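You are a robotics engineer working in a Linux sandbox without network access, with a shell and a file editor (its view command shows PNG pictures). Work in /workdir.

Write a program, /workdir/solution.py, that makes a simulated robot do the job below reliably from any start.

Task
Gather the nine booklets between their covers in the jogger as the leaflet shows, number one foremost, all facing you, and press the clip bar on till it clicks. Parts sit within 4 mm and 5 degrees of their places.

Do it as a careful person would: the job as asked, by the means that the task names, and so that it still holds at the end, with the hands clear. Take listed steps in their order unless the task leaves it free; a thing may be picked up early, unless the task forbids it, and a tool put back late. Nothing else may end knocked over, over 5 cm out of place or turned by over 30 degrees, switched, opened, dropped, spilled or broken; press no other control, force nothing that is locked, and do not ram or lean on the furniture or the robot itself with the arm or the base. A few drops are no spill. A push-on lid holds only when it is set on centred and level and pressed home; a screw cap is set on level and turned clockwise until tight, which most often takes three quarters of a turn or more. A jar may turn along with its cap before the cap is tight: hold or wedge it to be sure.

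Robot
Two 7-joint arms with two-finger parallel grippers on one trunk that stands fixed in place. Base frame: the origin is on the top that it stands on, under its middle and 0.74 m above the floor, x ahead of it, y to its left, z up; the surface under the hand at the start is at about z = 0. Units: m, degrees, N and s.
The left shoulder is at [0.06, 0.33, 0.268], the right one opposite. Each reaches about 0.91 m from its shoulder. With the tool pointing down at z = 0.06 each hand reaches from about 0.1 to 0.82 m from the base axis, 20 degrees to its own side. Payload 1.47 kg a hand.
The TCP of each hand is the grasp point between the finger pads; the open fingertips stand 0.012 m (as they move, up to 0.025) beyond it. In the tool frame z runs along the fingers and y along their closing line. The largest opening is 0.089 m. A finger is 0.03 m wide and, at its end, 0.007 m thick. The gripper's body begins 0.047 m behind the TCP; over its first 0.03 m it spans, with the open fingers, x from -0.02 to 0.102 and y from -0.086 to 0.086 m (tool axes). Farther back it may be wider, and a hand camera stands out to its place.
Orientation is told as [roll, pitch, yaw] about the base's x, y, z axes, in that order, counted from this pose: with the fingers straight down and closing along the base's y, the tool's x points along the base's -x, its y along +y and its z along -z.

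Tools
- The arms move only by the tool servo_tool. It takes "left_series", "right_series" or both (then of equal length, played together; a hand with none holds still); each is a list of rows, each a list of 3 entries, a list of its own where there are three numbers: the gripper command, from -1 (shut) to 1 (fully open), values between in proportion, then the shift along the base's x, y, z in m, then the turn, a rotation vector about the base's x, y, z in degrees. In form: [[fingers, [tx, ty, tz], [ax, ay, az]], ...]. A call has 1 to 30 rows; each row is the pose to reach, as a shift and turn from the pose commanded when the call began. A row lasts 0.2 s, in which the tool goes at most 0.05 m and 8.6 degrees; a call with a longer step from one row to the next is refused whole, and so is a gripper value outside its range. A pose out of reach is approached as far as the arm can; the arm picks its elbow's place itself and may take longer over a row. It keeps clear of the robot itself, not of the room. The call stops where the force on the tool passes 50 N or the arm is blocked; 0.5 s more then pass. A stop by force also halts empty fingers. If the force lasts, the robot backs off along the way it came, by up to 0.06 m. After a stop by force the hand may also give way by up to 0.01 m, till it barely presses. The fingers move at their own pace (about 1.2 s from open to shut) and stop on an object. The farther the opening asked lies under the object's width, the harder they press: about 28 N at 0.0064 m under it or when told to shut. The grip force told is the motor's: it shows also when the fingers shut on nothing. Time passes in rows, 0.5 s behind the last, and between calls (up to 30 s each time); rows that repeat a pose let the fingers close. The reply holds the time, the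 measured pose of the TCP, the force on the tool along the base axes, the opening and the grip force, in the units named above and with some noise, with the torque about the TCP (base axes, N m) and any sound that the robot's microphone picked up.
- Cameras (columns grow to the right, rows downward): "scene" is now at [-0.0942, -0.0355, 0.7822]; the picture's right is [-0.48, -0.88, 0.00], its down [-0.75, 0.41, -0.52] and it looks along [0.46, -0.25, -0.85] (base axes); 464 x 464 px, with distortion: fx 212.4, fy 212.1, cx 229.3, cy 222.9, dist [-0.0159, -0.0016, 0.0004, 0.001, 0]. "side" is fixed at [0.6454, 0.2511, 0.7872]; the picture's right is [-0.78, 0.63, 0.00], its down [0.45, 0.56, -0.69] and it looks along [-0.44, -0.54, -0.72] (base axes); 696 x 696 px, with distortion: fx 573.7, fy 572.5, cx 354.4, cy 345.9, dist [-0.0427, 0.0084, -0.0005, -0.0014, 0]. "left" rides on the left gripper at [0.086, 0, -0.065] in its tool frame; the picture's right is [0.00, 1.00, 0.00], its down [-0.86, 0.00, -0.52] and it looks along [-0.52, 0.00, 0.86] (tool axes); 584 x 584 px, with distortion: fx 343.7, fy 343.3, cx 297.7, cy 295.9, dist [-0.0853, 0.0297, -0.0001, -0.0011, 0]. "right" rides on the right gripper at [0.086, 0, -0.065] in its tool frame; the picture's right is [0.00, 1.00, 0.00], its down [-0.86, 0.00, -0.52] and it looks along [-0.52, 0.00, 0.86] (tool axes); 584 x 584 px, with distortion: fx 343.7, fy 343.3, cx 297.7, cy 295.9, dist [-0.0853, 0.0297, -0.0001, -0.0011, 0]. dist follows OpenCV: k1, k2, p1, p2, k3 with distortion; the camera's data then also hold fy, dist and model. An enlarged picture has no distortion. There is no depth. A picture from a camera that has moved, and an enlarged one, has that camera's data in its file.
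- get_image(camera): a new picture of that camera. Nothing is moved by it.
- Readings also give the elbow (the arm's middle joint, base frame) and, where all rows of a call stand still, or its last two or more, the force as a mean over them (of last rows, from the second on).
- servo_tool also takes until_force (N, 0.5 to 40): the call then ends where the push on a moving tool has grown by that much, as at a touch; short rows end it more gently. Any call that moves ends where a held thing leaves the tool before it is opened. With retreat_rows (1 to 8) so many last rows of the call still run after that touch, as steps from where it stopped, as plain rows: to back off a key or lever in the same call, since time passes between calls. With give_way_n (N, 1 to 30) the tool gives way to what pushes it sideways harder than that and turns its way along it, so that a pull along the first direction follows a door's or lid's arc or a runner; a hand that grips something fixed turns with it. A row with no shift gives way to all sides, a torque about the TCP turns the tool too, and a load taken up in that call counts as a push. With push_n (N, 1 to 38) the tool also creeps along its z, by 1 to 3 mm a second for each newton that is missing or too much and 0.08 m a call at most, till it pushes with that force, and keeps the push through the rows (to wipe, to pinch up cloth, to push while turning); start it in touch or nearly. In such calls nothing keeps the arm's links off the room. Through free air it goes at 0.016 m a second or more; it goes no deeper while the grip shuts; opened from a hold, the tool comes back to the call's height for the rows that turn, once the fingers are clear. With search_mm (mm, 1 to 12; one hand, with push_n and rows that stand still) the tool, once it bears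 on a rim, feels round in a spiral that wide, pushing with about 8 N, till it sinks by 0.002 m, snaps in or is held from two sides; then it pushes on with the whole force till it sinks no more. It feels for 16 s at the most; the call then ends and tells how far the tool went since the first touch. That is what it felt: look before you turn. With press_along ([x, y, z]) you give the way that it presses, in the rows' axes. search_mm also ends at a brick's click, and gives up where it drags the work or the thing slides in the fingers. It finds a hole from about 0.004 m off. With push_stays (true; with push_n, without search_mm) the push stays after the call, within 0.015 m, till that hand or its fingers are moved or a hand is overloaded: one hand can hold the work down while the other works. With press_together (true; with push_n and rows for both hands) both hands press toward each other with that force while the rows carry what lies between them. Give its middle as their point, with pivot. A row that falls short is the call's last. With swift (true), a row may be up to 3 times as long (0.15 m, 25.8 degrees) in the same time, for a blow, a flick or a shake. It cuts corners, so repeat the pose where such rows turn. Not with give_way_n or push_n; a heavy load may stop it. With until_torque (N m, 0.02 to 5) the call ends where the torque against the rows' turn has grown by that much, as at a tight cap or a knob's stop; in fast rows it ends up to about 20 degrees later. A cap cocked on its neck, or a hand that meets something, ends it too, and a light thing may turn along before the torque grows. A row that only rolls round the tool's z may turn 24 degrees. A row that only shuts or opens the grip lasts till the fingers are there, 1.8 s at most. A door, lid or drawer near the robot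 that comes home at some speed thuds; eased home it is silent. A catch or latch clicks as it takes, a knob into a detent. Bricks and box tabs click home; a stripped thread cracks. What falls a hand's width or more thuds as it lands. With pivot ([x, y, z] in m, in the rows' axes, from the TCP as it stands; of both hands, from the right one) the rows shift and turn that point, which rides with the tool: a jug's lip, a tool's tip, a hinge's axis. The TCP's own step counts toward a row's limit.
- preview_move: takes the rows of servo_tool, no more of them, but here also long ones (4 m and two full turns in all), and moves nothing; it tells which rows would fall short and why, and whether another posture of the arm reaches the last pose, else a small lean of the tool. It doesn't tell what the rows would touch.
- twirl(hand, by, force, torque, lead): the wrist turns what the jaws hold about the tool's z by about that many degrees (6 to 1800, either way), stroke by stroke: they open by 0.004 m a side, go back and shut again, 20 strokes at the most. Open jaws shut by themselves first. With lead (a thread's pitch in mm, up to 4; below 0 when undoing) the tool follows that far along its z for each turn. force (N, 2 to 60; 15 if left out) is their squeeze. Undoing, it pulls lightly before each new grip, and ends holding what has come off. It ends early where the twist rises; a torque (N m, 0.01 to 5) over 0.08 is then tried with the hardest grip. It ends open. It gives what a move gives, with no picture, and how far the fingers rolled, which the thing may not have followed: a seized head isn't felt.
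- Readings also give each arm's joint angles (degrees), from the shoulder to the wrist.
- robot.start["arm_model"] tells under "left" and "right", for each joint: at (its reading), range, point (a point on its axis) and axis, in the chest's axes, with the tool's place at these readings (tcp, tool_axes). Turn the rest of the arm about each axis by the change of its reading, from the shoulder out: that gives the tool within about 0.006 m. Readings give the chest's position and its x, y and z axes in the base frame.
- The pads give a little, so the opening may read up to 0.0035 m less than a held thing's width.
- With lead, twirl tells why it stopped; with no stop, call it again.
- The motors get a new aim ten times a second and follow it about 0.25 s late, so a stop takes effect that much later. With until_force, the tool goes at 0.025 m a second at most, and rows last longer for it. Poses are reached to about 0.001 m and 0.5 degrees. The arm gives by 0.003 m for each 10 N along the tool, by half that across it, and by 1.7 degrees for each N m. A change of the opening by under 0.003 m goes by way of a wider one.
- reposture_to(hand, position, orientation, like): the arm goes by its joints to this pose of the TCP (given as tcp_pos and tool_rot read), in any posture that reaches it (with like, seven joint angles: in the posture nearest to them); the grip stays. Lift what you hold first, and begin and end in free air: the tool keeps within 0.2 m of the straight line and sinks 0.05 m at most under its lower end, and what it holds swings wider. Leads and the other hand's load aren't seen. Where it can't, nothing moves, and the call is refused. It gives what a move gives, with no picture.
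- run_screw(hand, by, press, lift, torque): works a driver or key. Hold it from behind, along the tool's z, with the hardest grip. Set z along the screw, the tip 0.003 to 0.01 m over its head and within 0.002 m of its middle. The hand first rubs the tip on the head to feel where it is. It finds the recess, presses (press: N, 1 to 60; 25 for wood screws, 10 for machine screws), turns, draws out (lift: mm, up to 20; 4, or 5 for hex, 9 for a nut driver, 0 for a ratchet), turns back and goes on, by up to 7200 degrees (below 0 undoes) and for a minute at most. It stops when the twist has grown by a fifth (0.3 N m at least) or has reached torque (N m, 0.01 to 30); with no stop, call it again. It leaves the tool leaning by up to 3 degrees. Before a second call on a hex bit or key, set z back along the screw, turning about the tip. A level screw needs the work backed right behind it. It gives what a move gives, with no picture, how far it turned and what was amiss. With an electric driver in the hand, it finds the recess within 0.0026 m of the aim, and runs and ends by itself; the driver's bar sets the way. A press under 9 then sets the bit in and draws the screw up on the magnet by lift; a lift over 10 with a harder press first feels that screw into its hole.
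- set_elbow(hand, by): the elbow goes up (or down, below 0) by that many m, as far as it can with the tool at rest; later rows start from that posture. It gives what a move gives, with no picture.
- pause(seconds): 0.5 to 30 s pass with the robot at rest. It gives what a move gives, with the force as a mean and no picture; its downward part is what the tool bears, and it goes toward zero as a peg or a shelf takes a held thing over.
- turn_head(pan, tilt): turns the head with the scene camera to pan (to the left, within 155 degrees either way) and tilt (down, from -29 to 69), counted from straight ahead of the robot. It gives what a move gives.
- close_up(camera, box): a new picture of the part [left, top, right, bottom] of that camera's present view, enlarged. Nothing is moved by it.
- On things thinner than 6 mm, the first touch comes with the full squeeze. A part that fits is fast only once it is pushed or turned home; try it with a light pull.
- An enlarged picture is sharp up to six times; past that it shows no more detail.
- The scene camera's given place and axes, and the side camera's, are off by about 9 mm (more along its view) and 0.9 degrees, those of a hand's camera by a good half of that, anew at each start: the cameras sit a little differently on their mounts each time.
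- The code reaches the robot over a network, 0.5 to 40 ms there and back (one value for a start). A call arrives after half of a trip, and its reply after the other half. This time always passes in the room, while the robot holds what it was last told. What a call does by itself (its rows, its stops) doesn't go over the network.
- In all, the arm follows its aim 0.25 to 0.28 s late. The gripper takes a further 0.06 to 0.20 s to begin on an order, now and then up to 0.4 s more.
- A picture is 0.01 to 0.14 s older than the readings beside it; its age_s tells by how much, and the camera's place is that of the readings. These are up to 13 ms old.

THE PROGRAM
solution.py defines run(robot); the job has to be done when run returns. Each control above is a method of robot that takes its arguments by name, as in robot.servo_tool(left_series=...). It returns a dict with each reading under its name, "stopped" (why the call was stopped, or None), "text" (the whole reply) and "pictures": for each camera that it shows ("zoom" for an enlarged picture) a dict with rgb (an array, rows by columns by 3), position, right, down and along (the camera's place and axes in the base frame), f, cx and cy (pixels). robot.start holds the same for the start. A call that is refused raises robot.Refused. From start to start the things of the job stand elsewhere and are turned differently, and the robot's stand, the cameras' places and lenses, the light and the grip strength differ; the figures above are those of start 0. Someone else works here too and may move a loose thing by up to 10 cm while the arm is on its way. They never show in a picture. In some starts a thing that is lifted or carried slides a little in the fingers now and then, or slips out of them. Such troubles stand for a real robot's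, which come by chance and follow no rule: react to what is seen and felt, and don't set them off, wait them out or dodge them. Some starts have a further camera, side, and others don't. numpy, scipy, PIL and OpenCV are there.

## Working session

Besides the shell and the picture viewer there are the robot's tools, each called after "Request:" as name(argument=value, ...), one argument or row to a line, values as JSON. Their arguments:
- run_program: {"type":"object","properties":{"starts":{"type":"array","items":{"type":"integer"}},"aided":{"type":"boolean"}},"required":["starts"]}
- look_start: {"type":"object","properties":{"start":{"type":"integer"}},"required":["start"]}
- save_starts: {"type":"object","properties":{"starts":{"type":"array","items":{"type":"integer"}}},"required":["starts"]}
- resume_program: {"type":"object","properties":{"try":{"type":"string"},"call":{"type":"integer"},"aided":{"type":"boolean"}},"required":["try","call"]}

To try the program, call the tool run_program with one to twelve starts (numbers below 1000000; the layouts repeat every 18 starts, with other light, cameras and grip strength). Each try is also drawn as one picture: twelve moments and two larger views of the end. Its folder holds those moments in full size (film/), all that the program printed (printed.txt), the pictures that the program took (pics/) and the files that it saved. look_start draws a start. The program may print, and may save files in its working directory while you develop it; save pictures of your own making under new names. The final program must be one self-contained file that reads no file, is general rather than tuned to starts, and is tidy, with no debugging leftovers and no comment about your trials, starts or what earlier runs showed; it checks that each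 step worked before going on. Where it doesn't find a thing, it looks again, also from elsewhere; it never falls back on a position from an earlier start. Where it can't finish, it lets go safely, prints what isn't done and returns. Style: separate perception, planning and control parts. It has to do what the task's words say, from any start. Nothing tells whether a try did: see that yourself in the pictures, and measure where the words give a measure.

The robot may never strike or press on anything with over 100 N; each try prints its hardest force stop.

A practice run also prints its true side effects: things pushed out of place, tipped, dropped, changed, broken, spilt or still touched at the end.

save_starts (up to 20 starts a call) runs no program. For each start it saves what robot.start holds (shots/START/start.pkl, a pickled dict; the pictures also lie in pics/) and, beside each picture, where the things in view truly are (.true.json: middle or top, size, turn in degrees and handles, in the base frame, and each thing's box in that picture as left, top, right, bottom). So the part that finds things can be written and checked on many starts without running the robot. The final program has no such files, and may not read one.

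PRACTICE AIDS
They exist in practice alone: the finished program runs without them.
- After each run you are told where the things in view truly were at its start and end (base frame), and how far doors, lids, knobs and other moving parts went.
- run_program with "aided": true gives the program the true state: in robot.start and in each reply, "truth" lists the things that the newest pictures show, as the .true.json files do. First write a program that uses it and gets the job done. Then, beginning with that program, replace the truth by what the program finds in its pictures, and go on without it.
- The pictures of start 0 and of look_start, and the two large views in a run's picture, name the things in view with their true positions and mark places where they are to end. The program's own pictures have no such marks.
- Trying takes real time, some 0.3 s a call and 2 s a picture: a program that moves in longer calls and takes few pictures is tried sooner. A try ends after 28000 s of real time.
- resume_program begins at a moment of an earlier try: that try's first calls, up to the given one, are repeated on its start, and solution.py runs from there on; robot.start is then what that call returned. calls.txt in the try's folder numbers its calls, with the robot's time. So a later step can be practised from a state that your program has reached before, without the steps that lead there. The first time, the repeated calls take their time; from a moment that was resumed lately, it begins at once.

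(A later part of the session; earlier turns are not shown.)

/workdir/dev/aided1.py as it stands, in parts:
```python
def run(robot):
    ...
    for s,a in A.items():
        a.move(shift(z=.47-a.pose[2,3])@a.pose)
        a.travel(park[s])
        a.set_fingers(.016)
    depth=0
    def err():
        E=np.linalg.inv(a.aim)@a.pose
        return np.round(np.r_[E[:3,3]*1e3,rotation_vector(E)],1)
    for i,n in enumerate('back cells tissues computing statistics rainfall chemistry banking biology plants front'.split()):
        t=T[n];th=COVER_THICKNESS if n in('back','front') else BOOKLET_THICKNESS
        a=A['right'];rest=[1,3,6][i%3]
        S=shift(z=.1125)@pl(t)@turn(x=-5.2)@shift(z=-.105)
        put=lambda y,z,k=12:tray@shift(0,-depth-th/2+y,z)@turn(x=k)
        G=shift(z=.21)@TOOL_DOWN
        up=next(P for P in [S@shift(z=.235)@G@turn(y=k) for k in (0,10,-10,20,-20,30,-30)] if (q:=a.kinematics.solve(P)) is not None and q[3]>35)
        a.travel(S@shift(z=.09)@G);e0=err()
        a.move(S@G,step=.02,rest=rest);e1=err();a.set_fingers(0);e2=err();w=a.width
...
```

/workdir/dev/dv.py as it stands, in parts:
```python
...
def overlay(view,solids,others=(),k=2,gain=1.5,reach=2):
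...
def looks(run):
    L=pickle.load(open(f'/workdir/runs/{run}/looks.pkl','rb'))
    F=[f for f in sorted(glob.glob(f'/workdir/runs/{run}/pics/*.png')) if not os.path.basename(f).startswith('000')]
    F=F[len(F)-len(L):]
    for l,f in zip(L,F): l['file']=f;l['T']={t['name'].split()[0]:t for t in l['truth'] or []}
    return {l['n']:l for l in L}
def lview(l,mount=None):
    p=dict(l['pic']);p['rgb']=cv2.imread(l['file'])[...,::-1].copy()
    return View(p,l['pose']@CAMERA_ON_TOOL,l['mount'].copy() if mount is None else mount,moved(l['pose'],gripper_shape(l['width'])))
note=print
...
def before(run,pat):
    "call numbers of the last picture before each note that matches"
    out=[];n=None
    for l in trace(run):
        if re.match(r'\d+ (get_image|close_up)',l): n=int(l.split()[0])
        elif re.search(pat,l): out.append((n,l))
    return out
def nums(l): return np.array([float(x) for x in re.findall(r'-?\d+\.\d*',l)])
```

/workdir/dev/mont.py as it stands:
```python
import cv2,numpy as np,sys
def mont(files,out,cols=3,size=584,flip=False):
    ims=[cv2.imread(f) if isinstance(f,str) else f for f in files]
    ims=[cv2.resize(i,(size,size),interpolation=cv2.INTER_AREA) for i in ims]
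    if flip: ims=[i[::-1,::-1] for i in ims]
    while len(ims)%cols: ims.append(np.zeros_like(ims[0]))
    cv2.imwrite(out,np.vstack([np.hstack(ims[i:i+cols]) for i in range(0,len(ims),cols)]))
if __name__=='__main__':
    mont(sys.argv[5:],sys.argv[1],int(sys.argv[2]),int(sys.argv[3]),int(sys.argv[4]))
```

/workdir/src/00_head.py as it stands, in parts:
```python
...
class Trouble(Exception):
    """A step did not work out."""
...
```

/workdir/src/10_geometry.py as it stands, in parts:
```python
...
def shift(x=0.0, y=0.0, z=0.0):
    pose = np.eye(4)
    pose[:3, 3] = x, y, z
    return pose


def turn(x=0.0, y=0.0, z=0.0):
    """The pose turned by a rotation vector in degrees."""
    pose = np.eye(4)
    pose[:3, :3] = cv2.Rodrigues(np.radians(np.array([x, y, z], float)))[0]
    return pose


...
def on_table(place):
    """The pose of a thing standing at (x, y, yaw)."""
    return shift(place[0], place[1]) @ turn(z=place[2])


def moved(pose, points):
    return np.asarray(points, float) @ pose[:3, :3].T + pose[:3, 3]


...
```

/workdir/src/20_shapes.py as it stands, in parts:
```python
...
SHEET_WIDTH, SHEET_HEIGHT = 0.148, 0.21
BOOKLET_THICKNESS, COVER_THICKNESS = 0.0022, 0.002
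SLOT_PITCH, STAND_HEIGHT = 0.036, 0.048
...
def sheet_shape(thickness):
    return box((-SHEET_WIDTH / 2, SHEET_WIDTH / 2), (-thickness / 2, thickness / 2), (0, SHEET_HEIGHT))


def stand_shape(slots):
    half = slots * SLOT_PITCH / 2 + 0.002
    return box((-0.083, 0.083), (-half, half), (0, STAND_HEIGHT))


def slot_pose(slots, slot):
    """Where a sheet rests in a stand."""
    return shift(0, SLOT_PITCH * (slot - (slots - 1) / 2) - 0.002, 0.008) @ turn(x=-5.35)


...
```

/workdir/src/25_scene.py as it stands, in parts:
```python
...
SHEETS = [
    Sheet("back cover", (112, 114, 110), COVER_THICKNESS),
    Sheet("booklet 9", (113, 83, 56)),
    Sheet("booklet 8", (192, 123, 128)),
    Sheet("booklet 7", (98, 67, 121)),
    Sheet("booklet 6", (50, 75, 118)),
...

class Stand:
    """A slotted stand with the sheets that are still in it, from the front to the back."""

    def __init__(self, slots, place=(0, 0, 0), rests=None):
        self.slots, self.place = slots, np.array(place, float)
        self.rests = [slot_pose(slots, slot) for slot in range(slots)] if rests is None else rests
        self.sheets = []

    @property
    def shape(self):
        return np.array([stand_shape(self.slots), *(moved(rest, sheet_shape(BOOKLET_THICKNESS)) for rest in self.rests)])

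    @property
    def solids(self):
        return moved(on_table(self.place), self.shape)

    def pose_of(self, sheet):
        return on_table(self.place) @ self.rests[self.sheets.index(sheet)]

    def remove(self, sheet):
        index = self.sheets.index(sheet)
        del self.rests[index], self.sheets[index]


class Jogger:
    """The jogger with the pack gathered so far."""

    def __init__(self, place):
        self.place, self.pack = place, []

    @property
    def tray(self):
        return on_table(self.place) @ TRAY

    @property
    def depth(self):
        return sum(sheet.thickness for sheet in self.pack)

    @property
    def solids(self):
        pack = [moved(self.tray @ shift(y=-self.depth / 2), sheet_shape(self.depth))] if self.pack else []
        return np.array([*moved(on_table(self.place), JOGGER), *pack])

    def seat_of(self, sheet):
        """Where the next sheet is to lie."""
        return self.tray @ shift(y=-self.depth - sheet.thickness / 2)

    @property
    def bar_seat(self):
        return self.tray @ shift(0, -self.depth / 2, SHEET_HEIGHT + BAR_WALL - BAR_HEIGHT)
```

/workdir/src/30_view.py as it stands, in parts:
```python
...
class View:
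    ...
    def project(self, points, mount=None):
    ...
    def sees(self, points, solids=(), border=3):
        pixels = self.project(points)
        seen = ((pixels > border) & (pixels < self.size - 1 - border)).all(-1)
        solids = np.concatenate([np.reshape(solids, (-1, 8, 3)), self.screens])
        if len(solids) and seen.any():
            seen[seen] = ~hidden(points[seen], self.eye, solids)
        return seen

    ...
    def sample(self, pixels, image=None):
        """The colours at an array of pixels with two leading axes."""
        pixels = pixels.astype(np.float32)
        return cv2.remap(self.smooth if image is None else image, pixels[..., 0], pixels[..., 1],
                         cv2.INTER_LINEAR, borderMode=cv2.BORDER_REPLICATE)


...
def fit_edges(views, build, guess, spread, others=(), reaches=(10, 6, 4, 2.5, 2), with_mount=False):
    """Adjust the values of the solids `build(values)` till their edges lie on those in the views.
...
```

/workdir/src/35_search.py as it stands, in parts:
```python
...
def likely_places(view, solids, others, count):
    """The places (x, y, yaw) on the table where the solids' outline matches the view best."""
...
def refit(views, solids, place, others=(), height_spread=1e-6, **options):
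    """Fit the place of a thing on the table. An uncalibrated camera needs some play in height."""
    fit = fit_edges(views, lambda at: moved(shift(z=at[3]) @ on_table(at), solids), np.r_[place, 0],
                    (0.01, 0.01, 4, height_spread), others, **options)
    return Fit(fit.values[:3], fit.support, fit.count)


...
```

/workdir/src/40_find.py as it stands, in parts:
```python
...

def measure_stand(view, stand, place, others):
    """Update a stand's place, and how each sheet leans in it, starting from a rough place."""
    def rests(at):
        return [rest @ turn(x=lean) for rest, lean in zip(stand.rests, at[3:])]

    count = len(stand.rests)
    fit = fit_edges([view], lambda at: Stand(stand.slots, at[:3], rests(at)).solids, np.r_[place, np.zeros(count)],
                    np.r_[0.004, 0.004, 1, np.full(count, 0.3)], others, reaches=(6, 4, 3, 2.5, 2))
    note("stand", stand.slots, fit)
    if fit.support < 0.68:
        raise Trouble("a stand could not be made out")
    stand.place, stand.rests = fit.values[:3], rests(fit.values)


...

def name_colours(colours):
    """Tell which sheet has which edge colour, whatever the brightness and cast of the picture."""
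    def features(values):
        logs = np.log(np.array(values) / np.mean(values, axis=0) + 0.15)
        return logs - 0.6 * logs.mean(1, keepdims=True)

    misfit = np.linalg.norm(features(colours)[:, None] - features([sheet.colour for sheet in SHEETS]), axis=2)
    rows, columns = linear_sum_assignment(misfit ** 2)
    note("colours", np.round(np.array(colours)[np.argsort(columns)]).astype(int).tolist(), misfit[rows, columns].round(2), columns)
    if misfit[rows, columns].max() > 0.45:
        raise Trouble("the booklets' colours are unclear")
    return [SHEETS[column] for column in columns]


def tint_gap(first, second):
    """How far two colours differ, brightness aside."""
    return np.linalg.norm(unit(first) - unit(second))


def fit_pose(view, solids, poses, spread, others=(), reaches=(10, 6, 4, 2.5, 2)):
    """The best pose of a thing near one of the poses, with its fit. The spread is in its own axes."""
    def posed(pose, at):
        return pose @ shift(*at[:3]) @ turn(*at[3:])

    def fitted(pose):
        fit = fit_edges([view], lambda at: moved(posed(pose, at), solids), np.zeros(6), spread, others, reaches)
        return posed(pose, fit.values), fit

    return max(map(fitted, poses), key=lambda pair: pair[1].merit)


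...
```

View /workdir/v/a.png

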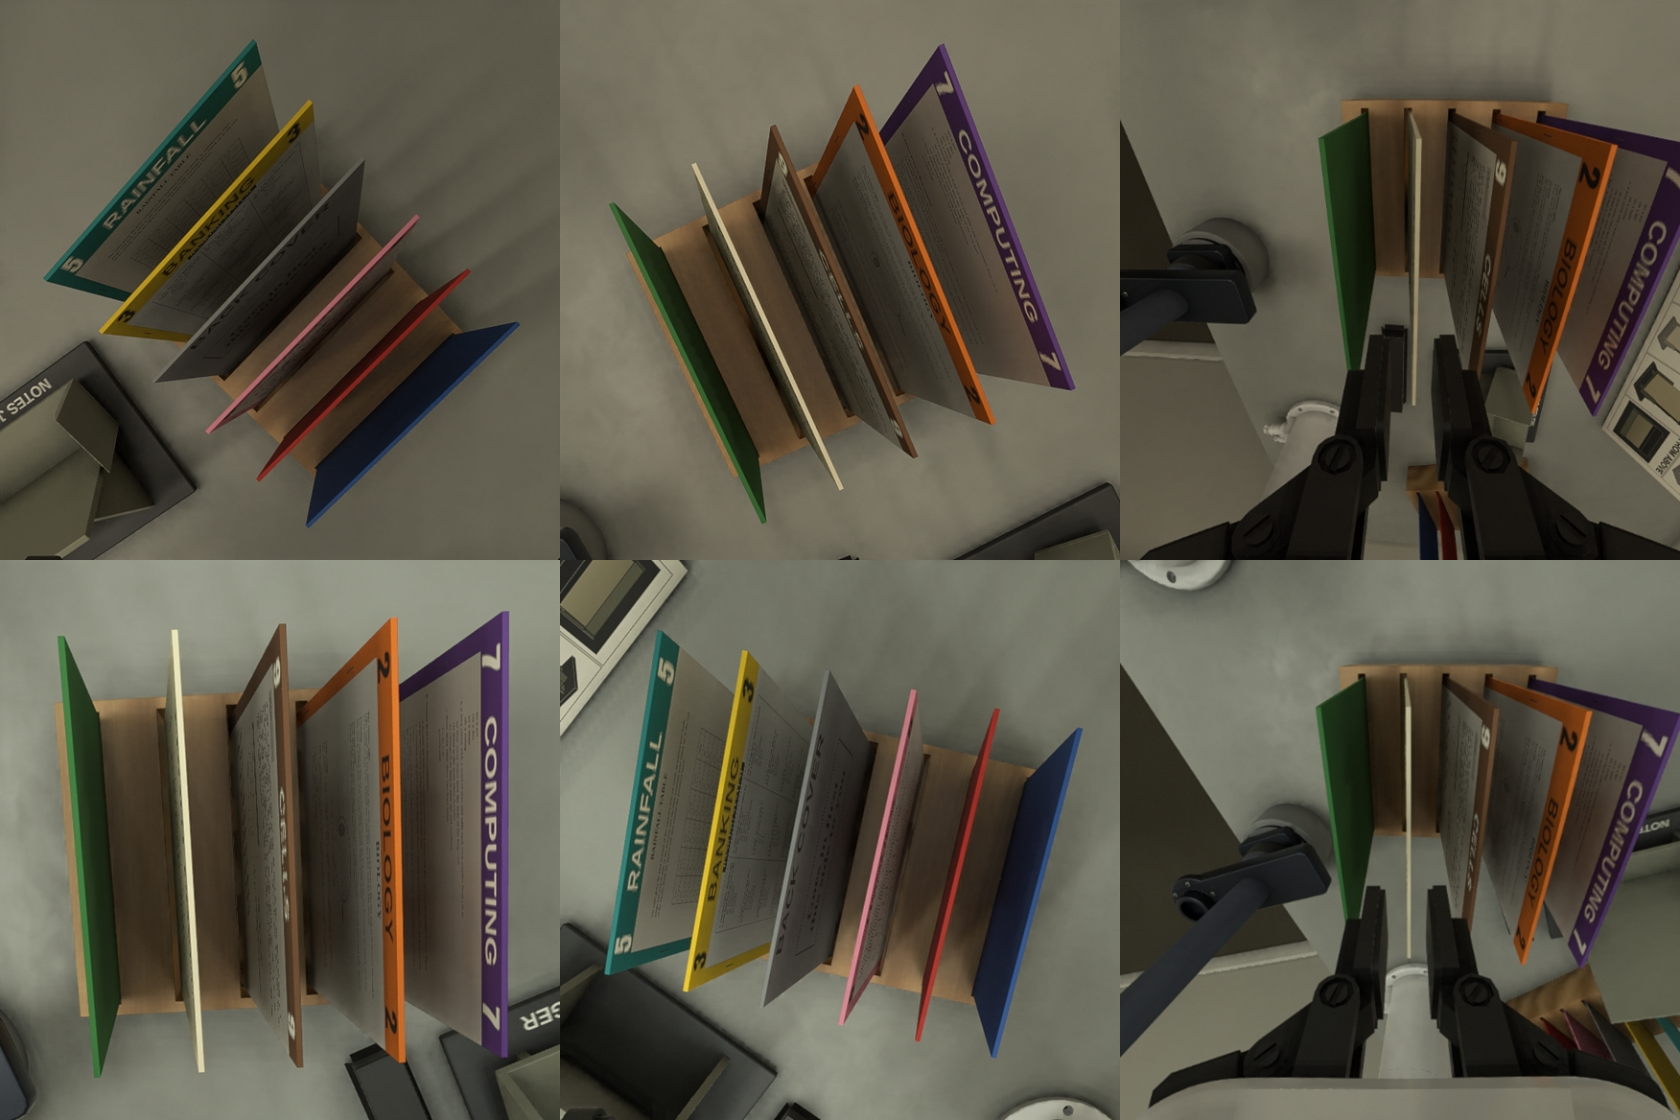

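```bash
cd /workdir && cat > /tmp/a.py <<'EOF'
import sys;sys.path.insert(0,'/workdir/dev')
from dv import *
ims=[]
r='012_start3'
L=looks(r)
B=before(r,'^# stand')
rests=None
for n,line in B[1:3]:
    x=nums(line);s=Stand(5,x[:3],rests);s.rests=rests=[p@turn(x=a) for p,a in zip(s.rests,x[3:8])]
    ims.append(overlay(lview(L[n]),s.solids))
    print(n,{k:(t['centre']) for k,t in L[n]['T'].items() if k in('short','chemistry','front','cells','biology','computing')})
    print([moved(on_table(s.place)@p,(0,0,.105)) for p in s.rests])
print(L[30]['T']['short'])
mont(ims,'v/a.png',2,900)
EOF
python3 /tmp/a.py
```

```text
30 {'cells': [0.274, 0.078, 0.113], 'computing': [0.346, 0.075, 0.113], 'chemistry': [0.202, 0.081, 0.113], 'biology': [0.31, 0.076, 0.113], 'front': [0.239, 0.079, 0.113], 'short': [0.266, 0.078, 0.024]}
[array([0.2019, 0.0806, 0.1125]), array([0.2375, 0.0791, 0.1126]), array([0.2741, 0.0777, 0.1125]), array([0.309 , 0.0763, 0.1126]), array([0.3451, 0.0749, 0.1126])]
35 {'cells': [0.274, 0.078, 0.113], 'computing': [0.346, 0.075, 0.113], 'chemistry': [0.202, 0.081, 0.113], 'biology': [0.31, 0.076, 0.113], 'front': [0.239, 0.079, 0.113], 'short': [0.266, 0.078, 0.024]}
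[array([0.2041, 0.0805, 0.1126]), array([0.2397, 0.0791, 0.1126]), array([0.2764, 0.0776, 0.1125]), array([0.3116, 0.0762, 0.1126]), array([0.3478, 0.0747, 0.1126])]
{'name': 'short slotted stand', 'centre': [0.266, 0.078, 0.024], 'size': [0.166, 0.184, 0.048], 'yaw': -92.0, 'tilt': 0, 'foot_top_z': [0.0, 0.048]}
```

View /workdir/v/a.png

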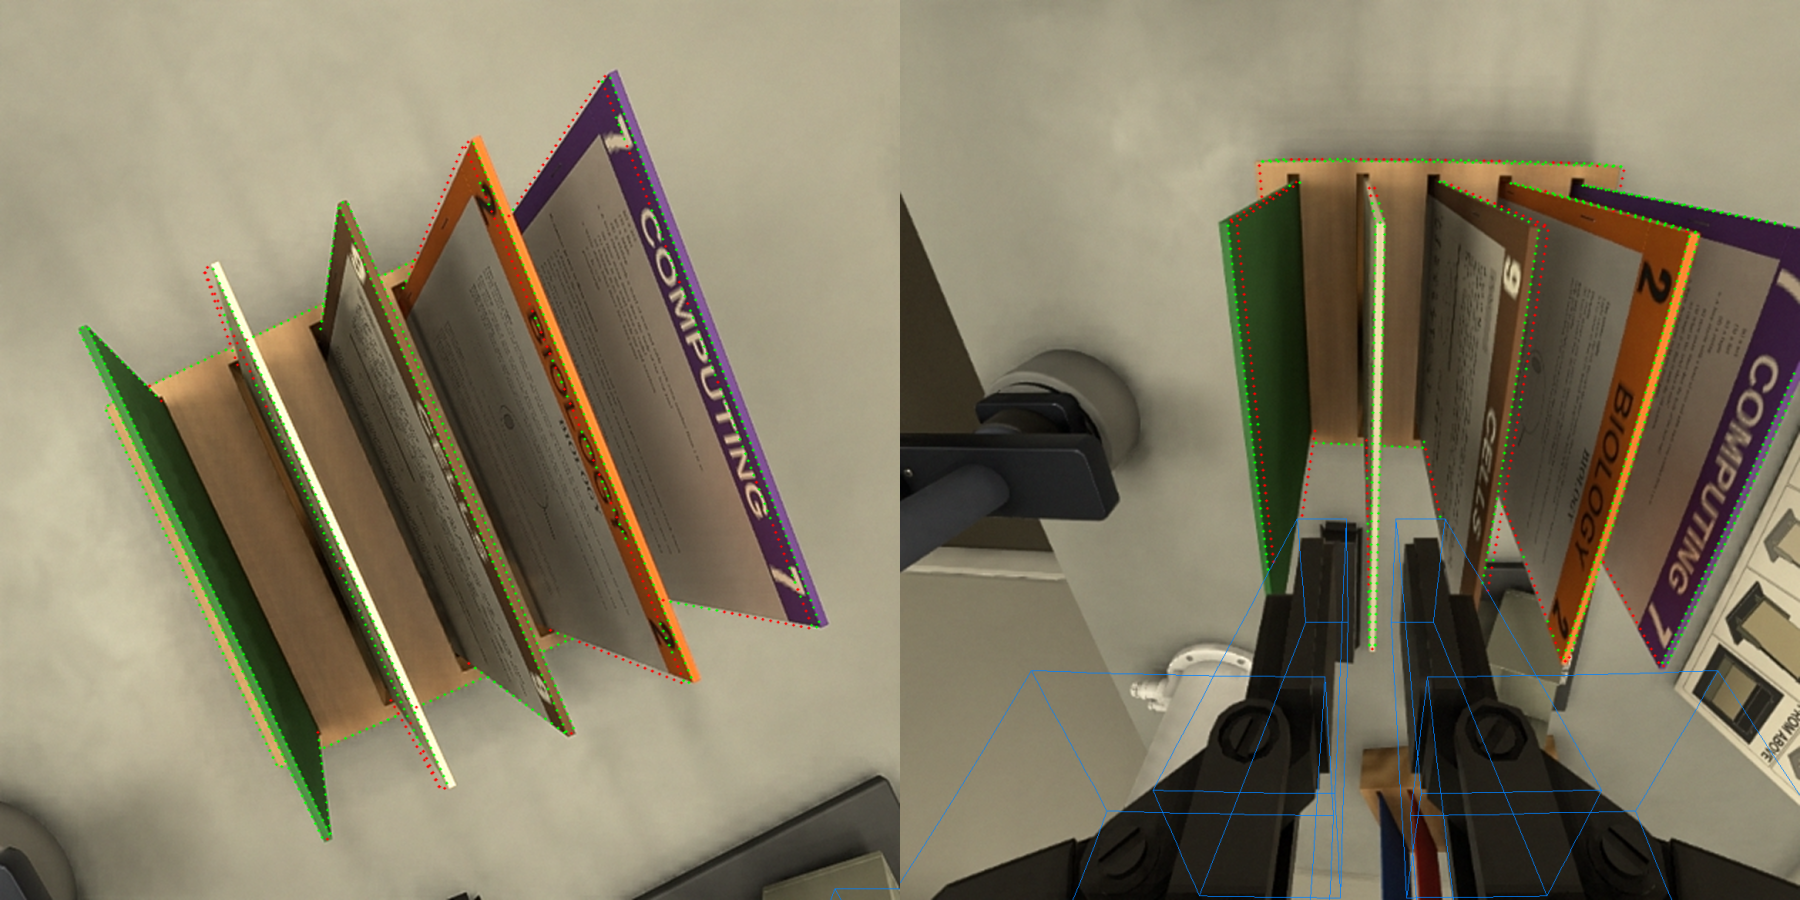

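```bash
cd /workdir && python3 - <<'EOF'
s=open('src/20_shapes.py').read()
s=s.replace('''def slot_pose(slots, slot):
    """Where a sheet rests in a stand."""
    return shift(0, SLOT_PITCH * (slot - (slots - 1) / 2) - 0.002, 0.008) @ turn(x=-5.35)
''','''def slot_pose(slots, slot, lean=1.0):
    """Where a sheet rests in a stand. It leans back (1) or forward (-1) as far as the slot lets it."""
    return shift(0, SLOT_PITCH * (slot - (slots - 1) / 2) - 0.002 * lean, 0.008) @ turn(x=-5.35 * lean)
''')
open('src/20_shapes.py','w').write(s)
s=open('src/25_scene.py').read()
a=s.index('class Stand:');b=s.index('class Jogger:')
s=s[:a]+'''class Stand:
    """A slotted stand. `sheets` holds what is still in it, by slots counted from the front."""

    def __init__(self, slots):
        self.slots, self.place = slots, np.zeros(3)
        self.sheets = dict.fromkeys(range(slots))

    @property
    def shape(self):
        sheets = [moved(slot_pose(self.slots, slot), sheet_shape(BOOKLET_THICKNESS)) for slot in self.sheets]
        return np.array([stand_shape(self.slots), *sheets])

    @property
    def solids(self):
        return moved(on_table(self.place), self.shape)

    def pose_in(self, slot, lean=1.0):
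        return on_table(self.place) @ slot_pose(self.slots, slot, lean)


'''+s[b:]
open('src/25_scene.py','w').write(s)
s=open('src/40_find.py').read()
a=s.index('def measure_stand(');b=s.index('def name_colours')
s=s[:a]+'''def measure_stand(view, stand, places, others):
    """Update a stand's place, starting from some rough ones."""
    fit = max((refit([view], stand.shape, place, others) for place in places), key=lambda fit: fit.merit)
    note("stand", stand.slots, fit)
    if fit.support < 0.6:
        raise Trouble("a stand could not be made out")
    stand.place = fit.values


def follow_stand(view, stand, others):
    """Update a stand that may have been moved."""
    measure_stand(view, stand, [stand.place, *likely_places(view, stand.shape, others, 5)], others)


def top_edges(view, stand, slot):
    """For each way a sheet may lean in a slot: the colour along its top, and how clearly that is a bright strip."""
    leans = np.arange(-1.25, 1.3, 0.01)
    line = np.linspace((-0.065, 0, SHEET_HEIGHT), (0.065, 0, SHEET_HEIGHT), 40)
    points = np.array([moved(stand.pose_in(slot, lean), line) for lean in leans])
    seen = view.sees(points.reshape(-1, 3)).reshape(points.shape[:2]).all(0)
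    if seen.sum() < 8:
        raise Trouble("a sheet's edge is out of sight")
    colours = np.median(view.sample(view.project(points[:, seen]), view.image), axis=1)
    logs = np.log(colours + 10)
    slope = np.linalg.norm(logs[6:] - logs[:-6], axis=1)
    brighter = logs[12:-12].mean(1) > np.minimum(logs[:-24].mean(1), logs[24:].mean(1))
    return leans[12:-12], colours[12:-12], np.sqrt(slope[3:-15] * slope[15:-3]) * brighter


def edge_colour(view, stand, slot):
    """The colour of the top edge of a sheet that leans back in a slot."""
    leans, colours, clarity = top_edges(view, stand, slot)
    best = np.argmax(clarity * colours.mean(1) * np.exp(-((leans - 1) / 0.12) ** 2))
    note("edge", slot, leans[best].round(2), colours[best].round(), clarity[best].round(2))
    return colours[best]


def colour_gap(first, second):
    """How far colours differ. Brightness counts little, for shadows change it."""
    logs = np.log(first + 10) - np.log(second + 10)
    return np.linalg.norm(logs - 0.75 * logs.mean(-1, keepdims=True), axis=-1)


def find_lean(view, stand, slot, colour):
    """How the sheet of this colour leans in its slot."""
    leans, colours, clarity = top_edges(view, stand, slot)
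    merit = np.sqrt(clarity) * np.exp(-(colour_gap(colours, colour) / 0.25) ** 2)
    best = np.argmax(merit * (1 + np.exp(-((leans - 1) / 0.12) ** 2)))
    note("lean", leans[best].round(2), colours[best].round(), clarity[best].round(2), colour_gap(colours[best], colour).round(2), merit[best].round(2), merit[np.abs(leans - leans[best]) > 0.15].max().round(2))
    if merit[best] < 0.15:
        raise Trouble("it is not in its slot")
    return leans[best]


'''+s[b:]
a=s.index('def tint_gap(');b=s.index('def fit_pose')
s=s[:a]+s[b:]
open('src/40_find.py','w').write(s)
EOF
cat > dev/e5.py <<'EOF'
import sys;sys.path.insert(0,'/workdir/dev')
import dv
from dv import *
log=[];dv.note=lambda *a:log.append(a)
ORDER={6:(4,9,2,0,7,5),5:(6,10,1,8,3)};NAMES='back cells tissues computing statistics rainfall chemistry banking biology plants front'.split()
for r in sys.argv[1:]:
    L=looks(r);B=before(r,'^# stand');cols={};out=[];C=[];names=[]
    for n,line in B:
        l=L[n];k=int(line.split()[2]);s=Stand(k);x=nums(line)[:3];v=lview(l);s.place=x
        for slot in range(k):
            t=l['T'].get(NAMES[ORDER[k][slot]])
            if not t or np.linalg.norm(moved(s.pose_in(slot),(0,0,.105))-t['centre'])>.03: del s.sheets[slot]
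        log.clear()
        if 'zoom' in l['file']:
            measure_stand(v,s,[x],());o=[]
            for slot in range(k):
                cols[k,slot]=edge_colour(v,s,slot);C.append(cols[k,slot]);names.append(SHEETS[ORDER[k][slot]])
            print(r,k,round(log[0][2].support,2),[(float(a[2]),round(float(a[4]),2)) for a in log[1:]])
            if len(C)==11: log.clear();print('   names ok',name_colours(C)==names,log[0][2].max())
        else:
            follow_stand(v,s,())
            slot=min(range(k),key=lambda i:np.linalg.norm(moved(s.pose_in(i),(0,0,.274))-l['pose'][:3,3]))
            try: find_lean(v,s,slot,cols[k,slot])
            except Trouble as t: print(t)
            a=log[-1];out.append('%s %.2f:%.2f g%.2f m%.2f/%.2f'%(NAMES[ORDER[k][slot]][:4],log[0][2].support,a[1],a[4],a[5],a[6]))
    print('   ',' | '.join(out))
EOF
python3 dev/e5.py 012_start2 012_start3 012_start4 012_start5 012_start7 012_start10 012_start11 011_start0 011_start14
```

```text
012_start2 6 0.63 [(0.99, 1.03), (1.0, 0.89), (1.01, 1.29), (1.07, 0.76), (1.03, 1.04), (1.04, 0.6)]Traceback (most recent call last):
  File "/workdir/dev/e5.py", line 17, in <module>
    cols[k,slot]=edge_colour(v,s,slot);C.append(cols[k,slot]);names.append(SHEETS[ORDER[k][slot]])
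                 ~~~~~~~~~~~^^^^^^^^^^
  File "/workdir/src/40_find.py", line 46, in edge_colour
    leans, colours, clarity = top_edges(view, stand, slot)
                              ~~~~~~~~~^^^^^^^^^^^^^^^^^^^
  File "/workdir/src/40_find.py", line 36, in top_edges
    raise Trouble("a sheet's edge is out of sight")
dv.Trouble: a sheet's edge is out of sight
```

```bash
cd /workdir && python3 - <<'EOF'
s=open('src/40_find.py').read()
s=s.replace('''    seen = view.sees(points.reshape(-1, 3)).reshape(points.shape[:2]).all(0)
    if seen.sum() < 8:
        raise Trouble("a sheet's edge is out of sight")
    colours = np.median(view.sample(view.project(points[:, seen]), view.image), axis=1)
''','''    colours = np.array([np.median(row[seen], axis=0) if seen.sum() >= 8 else np.full(3, np.nan)
                        for row, seen in zip(view.sample(view.project(points), view.image), map(view.sees, points))])
''').replace('''    return leans[12:-12], colours[12:-12], np.sqrt(slope[3:-15] * slope[15:-3]) * brighter
''','''    clarity = np.sqrt(slope[3:-15] * slope[15:-3]) * brighter
    return leans[12:-12], np.nan_to_num(colours[12:-12]), np.nan_to_num(clarity)
''').replace('np.arange(-1.25, 1.3, 0.01)','np.arange(-1.3, 1.35, 0.01)')
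open('src/40_find.py','w').write(s)
s=open('dev/e5.py').read()
s=s.replace("measure_stand(v,s,[x],())","measure_stand(lview(L[n-1]),s,[x],())")
open('dev/e5.py','w').write(s)
EOF
python3 dev/e5.py 012_start2 012_start3 012_start4 012_start5 012_start7 012_start10 012_start11 011_start0 011_start14
```

```text
012_start2 6 0.88 [(0.97, 1.12), (0.98, 0.91), (0.99, 1.3), (1.06, 0.82), (1.02, 1.06), (1.03, 0.64)]
012_start2 5 0.95 [(0.98, 0.97), (1.04, 1.55), (1.01, 0.61), (1.02, 1.25), (1.02, 0.66)]
   names ok True 0.11
    back 0.74:1.11 g0.07 m0.40/0.36 | cell 0.67:0.97 g0.11 m0.71/0.32 | tiss 0.79:1.02 g0.09 m0.66/0.03 | stat 0.77:1.00 g0.12 m0.63/0.03 | tiss 0.68:-0.83 g0.02 m1.30/0.10 | plan 0.74:1.02 g0.20 m0.41/0.00 | tiss 0.65:-0.82 g0.04 m1.31/0.08 | back 0.75:1.15 g0.19 m0.29/0.09 | tiss 0.71:-0.83 g0.03 m1.32/0.14 | back 0.77:1.09 g0.22 m0.25/0.08 | tiss 0.71:-0.83 g0.01 m1.34/0.11 | tiss 0.77:-0.83 g0.06 m1.01/0.08 | tiss 0.68:-0.82 g0.03 m1.35/0.13
012_start3 6 0.87 [(0.96, 0.96), (0.97, 0.83), (0.98, 1.28), (1.05, 1.46), (1.01, 1.77), (1.02, 1.03)]
012_start3 5 0.92 [(0.98, 1.05), (1.04, 1.66), (1.01, 0.47), (1.01, 1.37), (1.02, 0.78)]
   names ok True 0.07
it is not in its slot
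    fron 0.73:1.00 g0.10 m0.82/0.02 | cell 0.70:1.03 g0.14 m0.44/0.61 | tiss 0.71:1.03 g0.12 m0.69/0.07 | comp 0.80:1.02 g0.14 m0.43/0.01 | stat 0.85:0.93 g0.39 m0.02/0.00 | rain 0.89:1.00 g0.08 m0.66/0.00 | chem 0.83:0.95 g0.20 m0.16/0.02 | bank 0.74:1.00 g0.14 m0.81/0.00 | biol 0.93:1.00 g0.10 m0.80/0.00 | plan 0.87:1.01 g0.09 m0.71/0.00 | back 0.73:1.01 g0.16 m0.48/0.18
012_start4 5 0.95 [(0.95, 1.08), (1.02, 1.75), (1.0, 0.63), (0.99, 1.28), (1.01, 0.79)]
012_start4 6 0.88 [(0.97, 0.99), (0.97, 0.98), (0.99, 1.19), (1.06, 0.76), (1.02, 1.09), (1.03, 0.6)]
   names ok True 0.13
it is not in its slot
it is not in its slot
    back 0.67:0.98 g0.08 m0.41/0.39 | cell 0.69:0.96 g0.16 m0.66/0.37 | tiss 0.71:1.02 g0.08 m0.95/0.05 | comp 0.91:1.00 g0.10 m0.62/0.01 | stat 0.83:1.00 g0.06 m0.76/0.00 | rain 0.93:1.01 g0.07 m0.76/0.00 | chem 0.84:1.01 g0.12 m0.62/0.05 | chem 0.97:0.99 g0.11 m0.64/0.03 | chem 0.64:0.92 g0.10 m0.64/0.02 | bank 0.75:1.00 g0.09 m0.77/0.00 | biol 0.98:0.98 g0.16 m0.46/0.00 | plan 0.98:1.06 g0.34 m0.06/0.00 | plan 0.98:1.01 g0.15 m0.50/0.00 | plan 0.97:0.94 g0.45 m0.01/0.00 | fron 0.92:1.11 g0.13 m0.95/0.09
012_start5 5 0.92 [(0.98, 1.01), (1.04, 1.58), (1.01, 0.52), (1.02, 1.44), (1.03, 0.83)]
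012_start5 6 0.89 [(0.97, 1.01), (0.98, 0.79), (0.99, 1.19), (1.05, 0.89), (1.01, 1.19), (1.02, 0.77)]
   names ok True 0.08
it is not in its slot
it is not in its slot
it is not in its slot
it is not in its slot
    back 0.75:1.12 g0.08 m0.49/0.30 | cell 0.69:0.92 g0.21 m0.13/0.21 | tiss 0.73:1.01 g0.07 m1.07/0.05 | comp 0.90:1.02 g0.12 m0.60/0.02 | stat 0.83:0.98 g0.09 m0.58/0.00 | plan 0.91:0.99 g0.16 m0.41/0.02 | stat 0.86:1.00 g0.09 m0.58/0.00 | rain 0.90:0.94 g0.41 m0.03/0.00 | chem 0.65:0.99 g0.24 m0.09/0.03 | bank 0.77:1.00 g0.06 m0.75/0.00 | biol 0.98:0.96 g0.25 m0.19/0.00 | plan 0.96:0.94 g0.34 m0.07/0.00 | fron 0.86:1.12 g0.16 m0.50/0.09
012_start7 6 0.85 [(0.97, 0.89), (0.98, 0.72), (0.98, 1.15), (1.06, 1.14), (1.02, 1.28), (1.03, 0.77)]
012_start7 5 0.84 [(0.97, 1.02), (1.03, 1.57), (1.0, 0.38), (1.0, 1.02), (1.01, 0.66)]
   names ok True 0.05
it is not in its slot
it is not in its slot
it is not in its slot
it is not in its slot
    back 0.79:1.12 g0.05 m0.58/0.26 | cell 0.70:0.96 g0.11 m0.45/0.28 | tiss 0.76:1.03 g0.06 m0.69/0.04 | comp 0.85:1.03 g0.11 m0.63/0.00 | stat 0.84:1.06 g0.32 m0.05/0.01 | rain 0.82:0.95 g0.30 m0.07/0.00 | chem 0.62:0.98 g0.23 m0.11/0.07 | bank 0.78:1.01 g0.04 m0.85/0.00 | biol 0.99:1.00 g0.15 m0.69/0.00 | plan 0.99:1.06 g0.34 m0.05/0.01 | fron 0.87:1.12 g0.06 m1.03/0.17
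012_start10 5 0.9 [(0.99, 0.93), (1.05, 1.44), (1.01, 0.58), (1.02, 1.16), (1.02, 0.6)]
012_start10 6 0.88 [(0.97, 0.8), (0.97, 0.84), (0.98, 1.28), (1.05, 1.13), (1.0, 1.3), (1.01, 0.87)]
   names ok True 0.08
it is not in its slot
it is not in its slot
it is not in its slot
it is not in its slot
it is not in its slot
    biol 0.62:-1.02 g0.63 m0.00/0.00 | cell 0.75:0.99 g0.13 m0.70/0.44 | tiss 0.67:1.03 g0.11 m0.70/0.02 | comp 0.76:1.02 g0.15 m0.44/0.02 | stat 0.78:1.06 g0.42 m0.02/0.00 | rain 0.83:1.00 g0.12 m0.51/0.00 | chem 0.62:0.98 g0.20 m0.23/0.04 | fron 0.88:-1.16 g0.28 m0.11/0.08 | chem 0.64:1.10 g0.14 m0.27/0.11 | biol 0.87:0.95 g0.12 m0.37/0.16 | chem 0.73:0.94 g0.25 m0.08/0.03 | bank 0.63:1.00 g0.15 m0.58/0.00 | biol 0.69:0.97 g0.22 m0.26/0.01 | plan 0.75:1.09 g0.42 m0.02/0.00 | back 0.69:1.09 g0.14 m0.37/0.17
012_start11 6 0.82 [(0.96, 0.99), (0.97, 0.49), (0.97, 0.94), (1.04, 0.92), (1.0, 0.98), (1.0, 0.61)]
012_start11 5 0.92 [(0.97, 0.98), (1.04, 1.31), (1.0, 0.82), (1.01, 0.84), (1.02, 0.57)]
   names ok True 0.05Traceback (most recent call last):
  File "/workdir/dev/e5.py", line 21, in <module>
    follow_stand(v,s,())
    ~~~~~~~~~~~~^^^^^^^^
  File "/workdir/src/40_find.py", line 26, in follow_stand
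    measure_stand(view, stand, [stand.place, *likely_places(view, stand.shape, others, 5)], others)
    ~~~~~~~~~~~~~^^^^^^^^^^^^^^^^^^^^^^^^^^^^^^^^^^^^^^^^^^^^^^^^^^^^^^^^^^^^^^^^^^^^^^^^^^^^^^^^^^
  File "/workdir/src/40_find.py", line 20, in measure_stand
    raise Trouble("a stand could not be made out")
dv.Trouble: a stand could not be made out
```

```bash
cd /workdir && cat >> dev/dv.py <<'EOF'
ORDER={6:(4,9,2,0,7,5),5:(6,10,1,8,3)};NAMES='back cells tissues computing statistics rainfall chemistry banking biology plants front'.split()
def stand_at(l,line):
    k=int(line.split()[2]);s=Stand(k);s.place=nums(line)[:3]
    for slot in range(k):
        t=l['T'].get(NAMES[ORDER[k][slot]])
        if not t or np.linalg.norm(moved(s.pose_in(slot),(0,0,.105))-t['centre'])>.03: del s.sheets[slot]
    slot=min(range(k),key=lambda i:np.linalg.norm(moved(s.pose_in(i),(0,0,.274))-l['pose'][:3,3]))
    return s,slot
EOF
cat > /tmp/a.py <<'EOF'
import sys;sys.path.insert(0,'/workdir/dev')
from dv import *
ims=[]
for r,i in (('012_start11',2),('012_start3',6),('012_start7',8)):
    L=looks(r);n,line=before(r,'^# stand')[i];s,slot=stand_at(L[n],line);v=lview(L[n])
    f=refit([v],s.shape,s.place);s.place=f.values;print(f,[t['centre'] for k,t in L[n]['T'].items() if k in('long','short')])
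    f2=fit_edges([v],lambda at:moved(shift(z=at[3])@on_table(at),s.shape),np.r_[s.place,0],(.01,.01,4,.004));print(f2)
    ims.append(overlay(v,s.solids,gain=1.2)[:900])
    le,c,cl=top_edges(v,s,slot);print(c[abs(le-1)<.15][::2].astype(int).tolist())
cv2.imwrite('v/a.png',cv2.resize(np.hstack(ims),None,fx=.55,fy=.55,interpolation=cv2.INTER_AREA))
EOF
python3 /tmp/a.py; grep '^# colours' runs/012_start{3,7}/trace.txt | cut -c1-300
```

```text
Fit(values=array([  0.3373,  -0.3928, -85.6534]), support=0.5900562851782364, count=1066) [[0.338, -0.392, 0.024], [0.333, 0.158, 0.024]]
Fit(values=array([  0.3382,  -0.3927, -85.6559,   0.0013]), support=0.7668539325842697, count=1068)
[[66, 62, 50], [67, 62, 50], [67, 62, 51], [67, 63, 51], [67, 63, 51], [68, 62, 51], [68, 62, 52], [67, 63, 51], [66, 63, 54], [69, 71, 68], [83, 92, 91], [93, 104, 105], [94, 106, 108], [94, 106, 108], [90, 102, 103]]
Fit(values=array([  0.3332,  -0.5052, -76.7215]), support=0.8508430609597925, count=771) [[0.332, -0.505, 0.024]]
Fit(values=array([  0.3332,  -0.5052, -76.724 ,   0.0003]), support=0.8253557567917206, count=773)
[[96, 91, 77], [96, 92, 79], [95, 93, 83], [88, 89, 87], [60, 66, 72], [40, 50, 67], [35, 49, 72], [36, 51, 76], [37, 50, 73], [41, 53, 71], [46, 52, 66], [60, 55, 54], [70, 58, 47], [73, 60, 44], [74, 60, 42]]
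Fit(values=array([  0.3013,   0.0737, -98.5081]), support=0.6161290322580645, count=620) [[0.299, 0.073, 0.024]]
Fit(values=array([  0.3   ,   0.0741, -98.4674,   0.0016]), support=0.8170144462279294, count=623)
[[60, 76, 48], [44, 71, 36], [42, 74, 35], [41, 76, 35], [42, 75, 36], [45, 74, 37], [52, 75, 43], [70, 84, 58], [83, 90, 69], [88, 90, 72], [88, 88, 72], [86, 86, 71], [85, 84, 70], [84, 83, 69], [82, 82, 68]]
runs/012_start3/trace.txt:# colours [[81, 75, 54], [98, 68, 44], [165, 99, 100], [48, 26, 48], [38, 57, 88], [40, 90, 79], [56, 99, 49], [171, 140, 31], [91, 44, 13], [124, 38, 30], [100, 97, 87]] [0.09 0.08 0.13 0.25 0.15 0.17 0.11 0.18 0.12 0.34 0.28] [ 4  9  2 10  7  5  6  0  1  8  3]
runs/012_start7/trace.txt:# colours [[100, 100, 89], [101, 72, 46], [163, 102, 102], [94, 64, 109], [42, 63, 95], [39, 91, 79], [63, 111, 55], [172, 143, 33], [201, 106, 38], [130, 41, 33], [204, 193, 149]] [0.04 0.04 0.04 0.03 0.01 0.03 0.02 0.03 0.02 0.04 0.04] [ 4  9  2  0  7  5  6 10  1  8  3]
```

View /workdir/v/a.png

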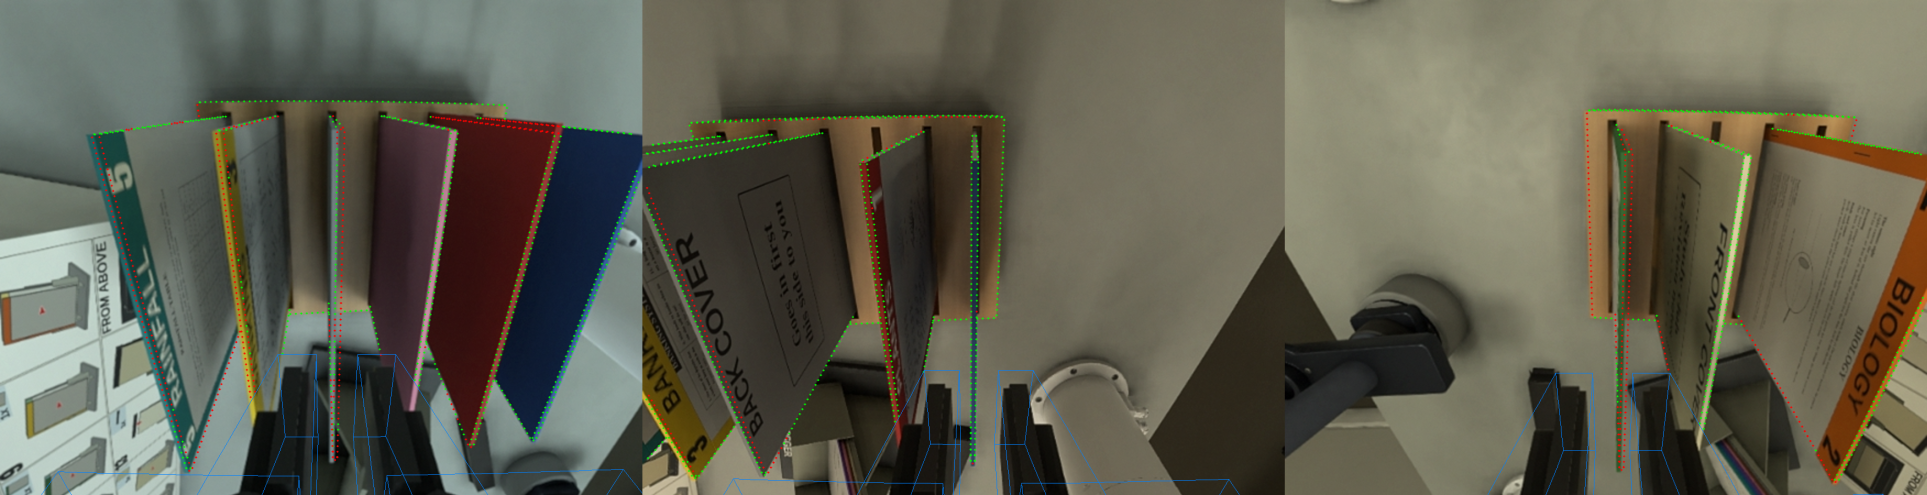

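```bash
cd /workdir && python3 - <<'EOF'
s=open('src/40_find.py').read()
s=s.replace('''    brighter = logs[12:-12].mean(1) > np.minimum(logs[:-24].mean(1), logs[24:].mean(1))
    clarity = np.sqrt(slope[3:-15] * slope[15:-3]) * brighter
    return leans[12:-12], np.nan_to_num(colours[12:-12]), np.nan_to_num(clarity)
''','''    return leans[9:-9], np.nan_to_num(colours[9:-9]), np.nan_to_num(np.sqrt(slope[:-12] * slope[12:]))
''').replace('how clearly that is a bright strip','how clearly that is a narrow strip')
s=s.replace('refit([view], stand.shape, place, others) for','refit([view], stand.shape, place, others, 0.002) for')
open('src/40_find.py','w').write(s)
s=open('src/20_shapes.py').read()
s=s.replace('0.002 * lean, 0.008) @ turn(x=-5.35 * lean)','0.002 * lean, 0.0087) @ turn(x=-5.38 * lean)')
open('src/20_shapes.py','w').write(s)
EOF
python3 dev/e5.py 012_start2 012_start3 012_start4 012_start5 012_start7 012_start10 012_start11 011_start0 011_start14 | grep -v '^01'
```

```text
   names ok True 0.11
    back 0.87:1.04 g0.07 m0.39/0.32 | cell 0.88:1.00 g0.12 m0.68/0.30 | tiss 0.99:1.00 g0.10 m0.66/0.04 | stat 0.75:1.01 g0.13 m0.61/0.03 | tiss 0.90:-0.84 g0.02 m1.32/0.09 | plan 0.78:1.01 g0.19 m0.42/0.00 | tiss 0.87:-0.84 g0.04 m1.33/0.08 | back 0.74:1.13 g0.18 m0.30/0.09 | tiss 0.82:-0.85 g0.03 m1.34/0.14 | back 0.76:1.08 g0.21 m0.27/0.30 | tiss 0.84:-0.85 g0.01 m1.36/0.11 | tiss 0.75:-0.83 g0.06 m1.02/0.09 | tiss 0.88:-0.84 g0.03 m1.34/0.13
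   names ok True 0.07
    fron 0.82:1.05 g0.10 m0.82/0.12 | cell 0.97:0.99 g0.14 m0.44/0.59 | tiss 0.88:1.00 g0.13 m0.69/0.07 | comp 0.92:0.99 g0.13 m0.43/0.01 | stat 0.90:0.99 g0.07 m0.79/0.00 | rain 0.83:0.99 g0.08 m0.66/0.01 | chem 0.93:0.99 g0.13 m0.60/0.04 | bank 0.83:1.00 g0.13 m0.82/0.00 | biol 0.87:1.00 g0.11 m0.80/0.00 | plan 0.88:0.99 g0.10 m0.77/0.01 | back 0.75:1.00 g0.15 m0.49/0.17
   names ok True 0.12
    back 0.87:1.08 g0.07 m0.59/0.46 | cell 0.88:0.99 g0.16 m0.70/0.35 | tiss 0.96:1.00 g0.08 m0.94/0.06 | comp 0.94:1.00 g0.09 m0.67/0.01 | stat 0.97:0.99 g0.04 m0.78/0.00 | rain 0.97:1.00 g0.06 m0.78/0.00 | chem 0.88:1.01 g0.13 m0.61/0.05 | chem 0.97:1.00 g0.11 m0.65/0.04 | chem 0.88:1.01 g0.10 m0.66/0.02 | bank 1.00:1.00 g0.08 m0.79/0.00 | biol 0.98:1.03 g0.15 m0.62/0.00 | plan 0.98:1.00 g0.07 m1.02/0.00 | plan 0.98:1.01 g0.14 m0.50/0.01 | plan 0.99:1.00 g0.06 m0.98/0.00 | fron 0.92:1.10 g0.13 m0.96/0.10
   names ok True 0.08
    back 0.88:1.05 g0.09 m0.46/0.28 | cell 0.88:0.99 g0.18 m0.60/0.22 | tiss 0.94:0.99 g0.06 m1.09/0.05 | comp 0.92:1.01 g0.12 m0.60/0.02 | stat 0.98:1.00 g0.08 m0.70/0.00 | plan 0.91:1.00 g0.15 m0.41/0.08 | stat 0.98:1.00 g0.09 m0.57/0.00 | rain 0.96:1.00 g0.10 m0.79/0.00 | chem 0.87:1.01 g0.14 m0.71/0.02 | bank 1.00:1.00 g0.06 m0.75/0.00 | biol 0.97:1.02 g0.13 m0.69/0.00 | plan 0.96:1.00 g0.11 m0.74/0.00 | fron 0.85:1.11 g0.16 m0.51/0.10
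   names ok True 0.05
    back 0.89:1.06 g0.05 m0.57/0.27 | cell 0.88:0.98 g0.10 m0.44/0.28 | tiss 0.98:1.00 g0.07 m0.69/0.03 | comp 0.92:1.00 g0.11 m0.65/0.00 | stat 0.94:0.99 g0.08 m0.77/0.00 | rain 0.93:0.99 g0.05 m0.66/0.00 | chem 0.84:1.01 g0.15 m0.64/0.03 | bank 0.99:1.00 g0.04 m0.85/0.00 | biol 0.98:1.00 g0.16 m0.67/0.00 | plan 1.00:1.00 g0.10 m0.81/0.01 | fron 0.86:1.11 g0.06 m1.04/0.17
   names ok True 0.08
it is not in its slot
it is not in its slot
    fron 0.76:1.06 g0.11 m0.71/0.08 | cell 0.92:1.00 g0.13 m0.69/0.43 | tiss 0.86:1.00 g0.11 m0.70/0.03 | comp 0.89:1.00 g0.15 m0.45/0.02 | stat 0.88:1.00 g0.16 m0.59/0.00 | rain 0.75:1.00 g0.12 m0.51/0.00 | biol 0.70:-0.71 g0.63 m0.00/0.00 | fron 0.89:-1.14 g0.28 m0.11/0.08 | chem 0.92:0.99 g0.16 m0.57/0.03 | biol 0.88:0.94 g0.13 m0.37/0.18 | chem 0.92:1.00 g0.13 m0.64/0.03 | bank 0.81:1.01 g0.15 m0.58/0.00 | biol 0.77:1.01 g0.15 m0.56/0.01 | plan 0.76:1.00 g0.18 m0.59/0.00 | back 0.71:1.09 g0.13 m0.38/0.17
   names ok True 0.05
    back 0.77:1.05 g0.02 m0.99/0.20 | cell 0.86:1.00 g0.04 m0.66/0.27 | tiss 0.94:1.00 g0.05 m1.03/0.03 | comp 0.90:1.00 g0.08 m0.68/0.16 | stat 0.93:0.98 g0.04 m0.68/0.00 | rain 0.84:1.01 g0.06 m0.65/0.00 | chem 0.84:1.00 g0.09 m0.63/0.04 | bank 0.83:1.00 g0.09 m0.66/0.00 | biol 0.99:1.01 g0.12 m0.60/0.04 | plan 0.99:0.99 g0.08 m0.60/0.00 | fron 0.76:1.11 g0.07 m0.79/0.26Traceback (most recent call last):
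  File "/workdir/dev/e5.py", line 9, in <module>
    l=L[n];k=int(line.split()[2]);s=Stand(k);x=nums(line)[:3];v=lview(l);s.place=x
             ~~~^^^^^^^^^^^^^^^^^
ValueError: invalid literal for int() with base 10: 'Fit(values=array(['
```

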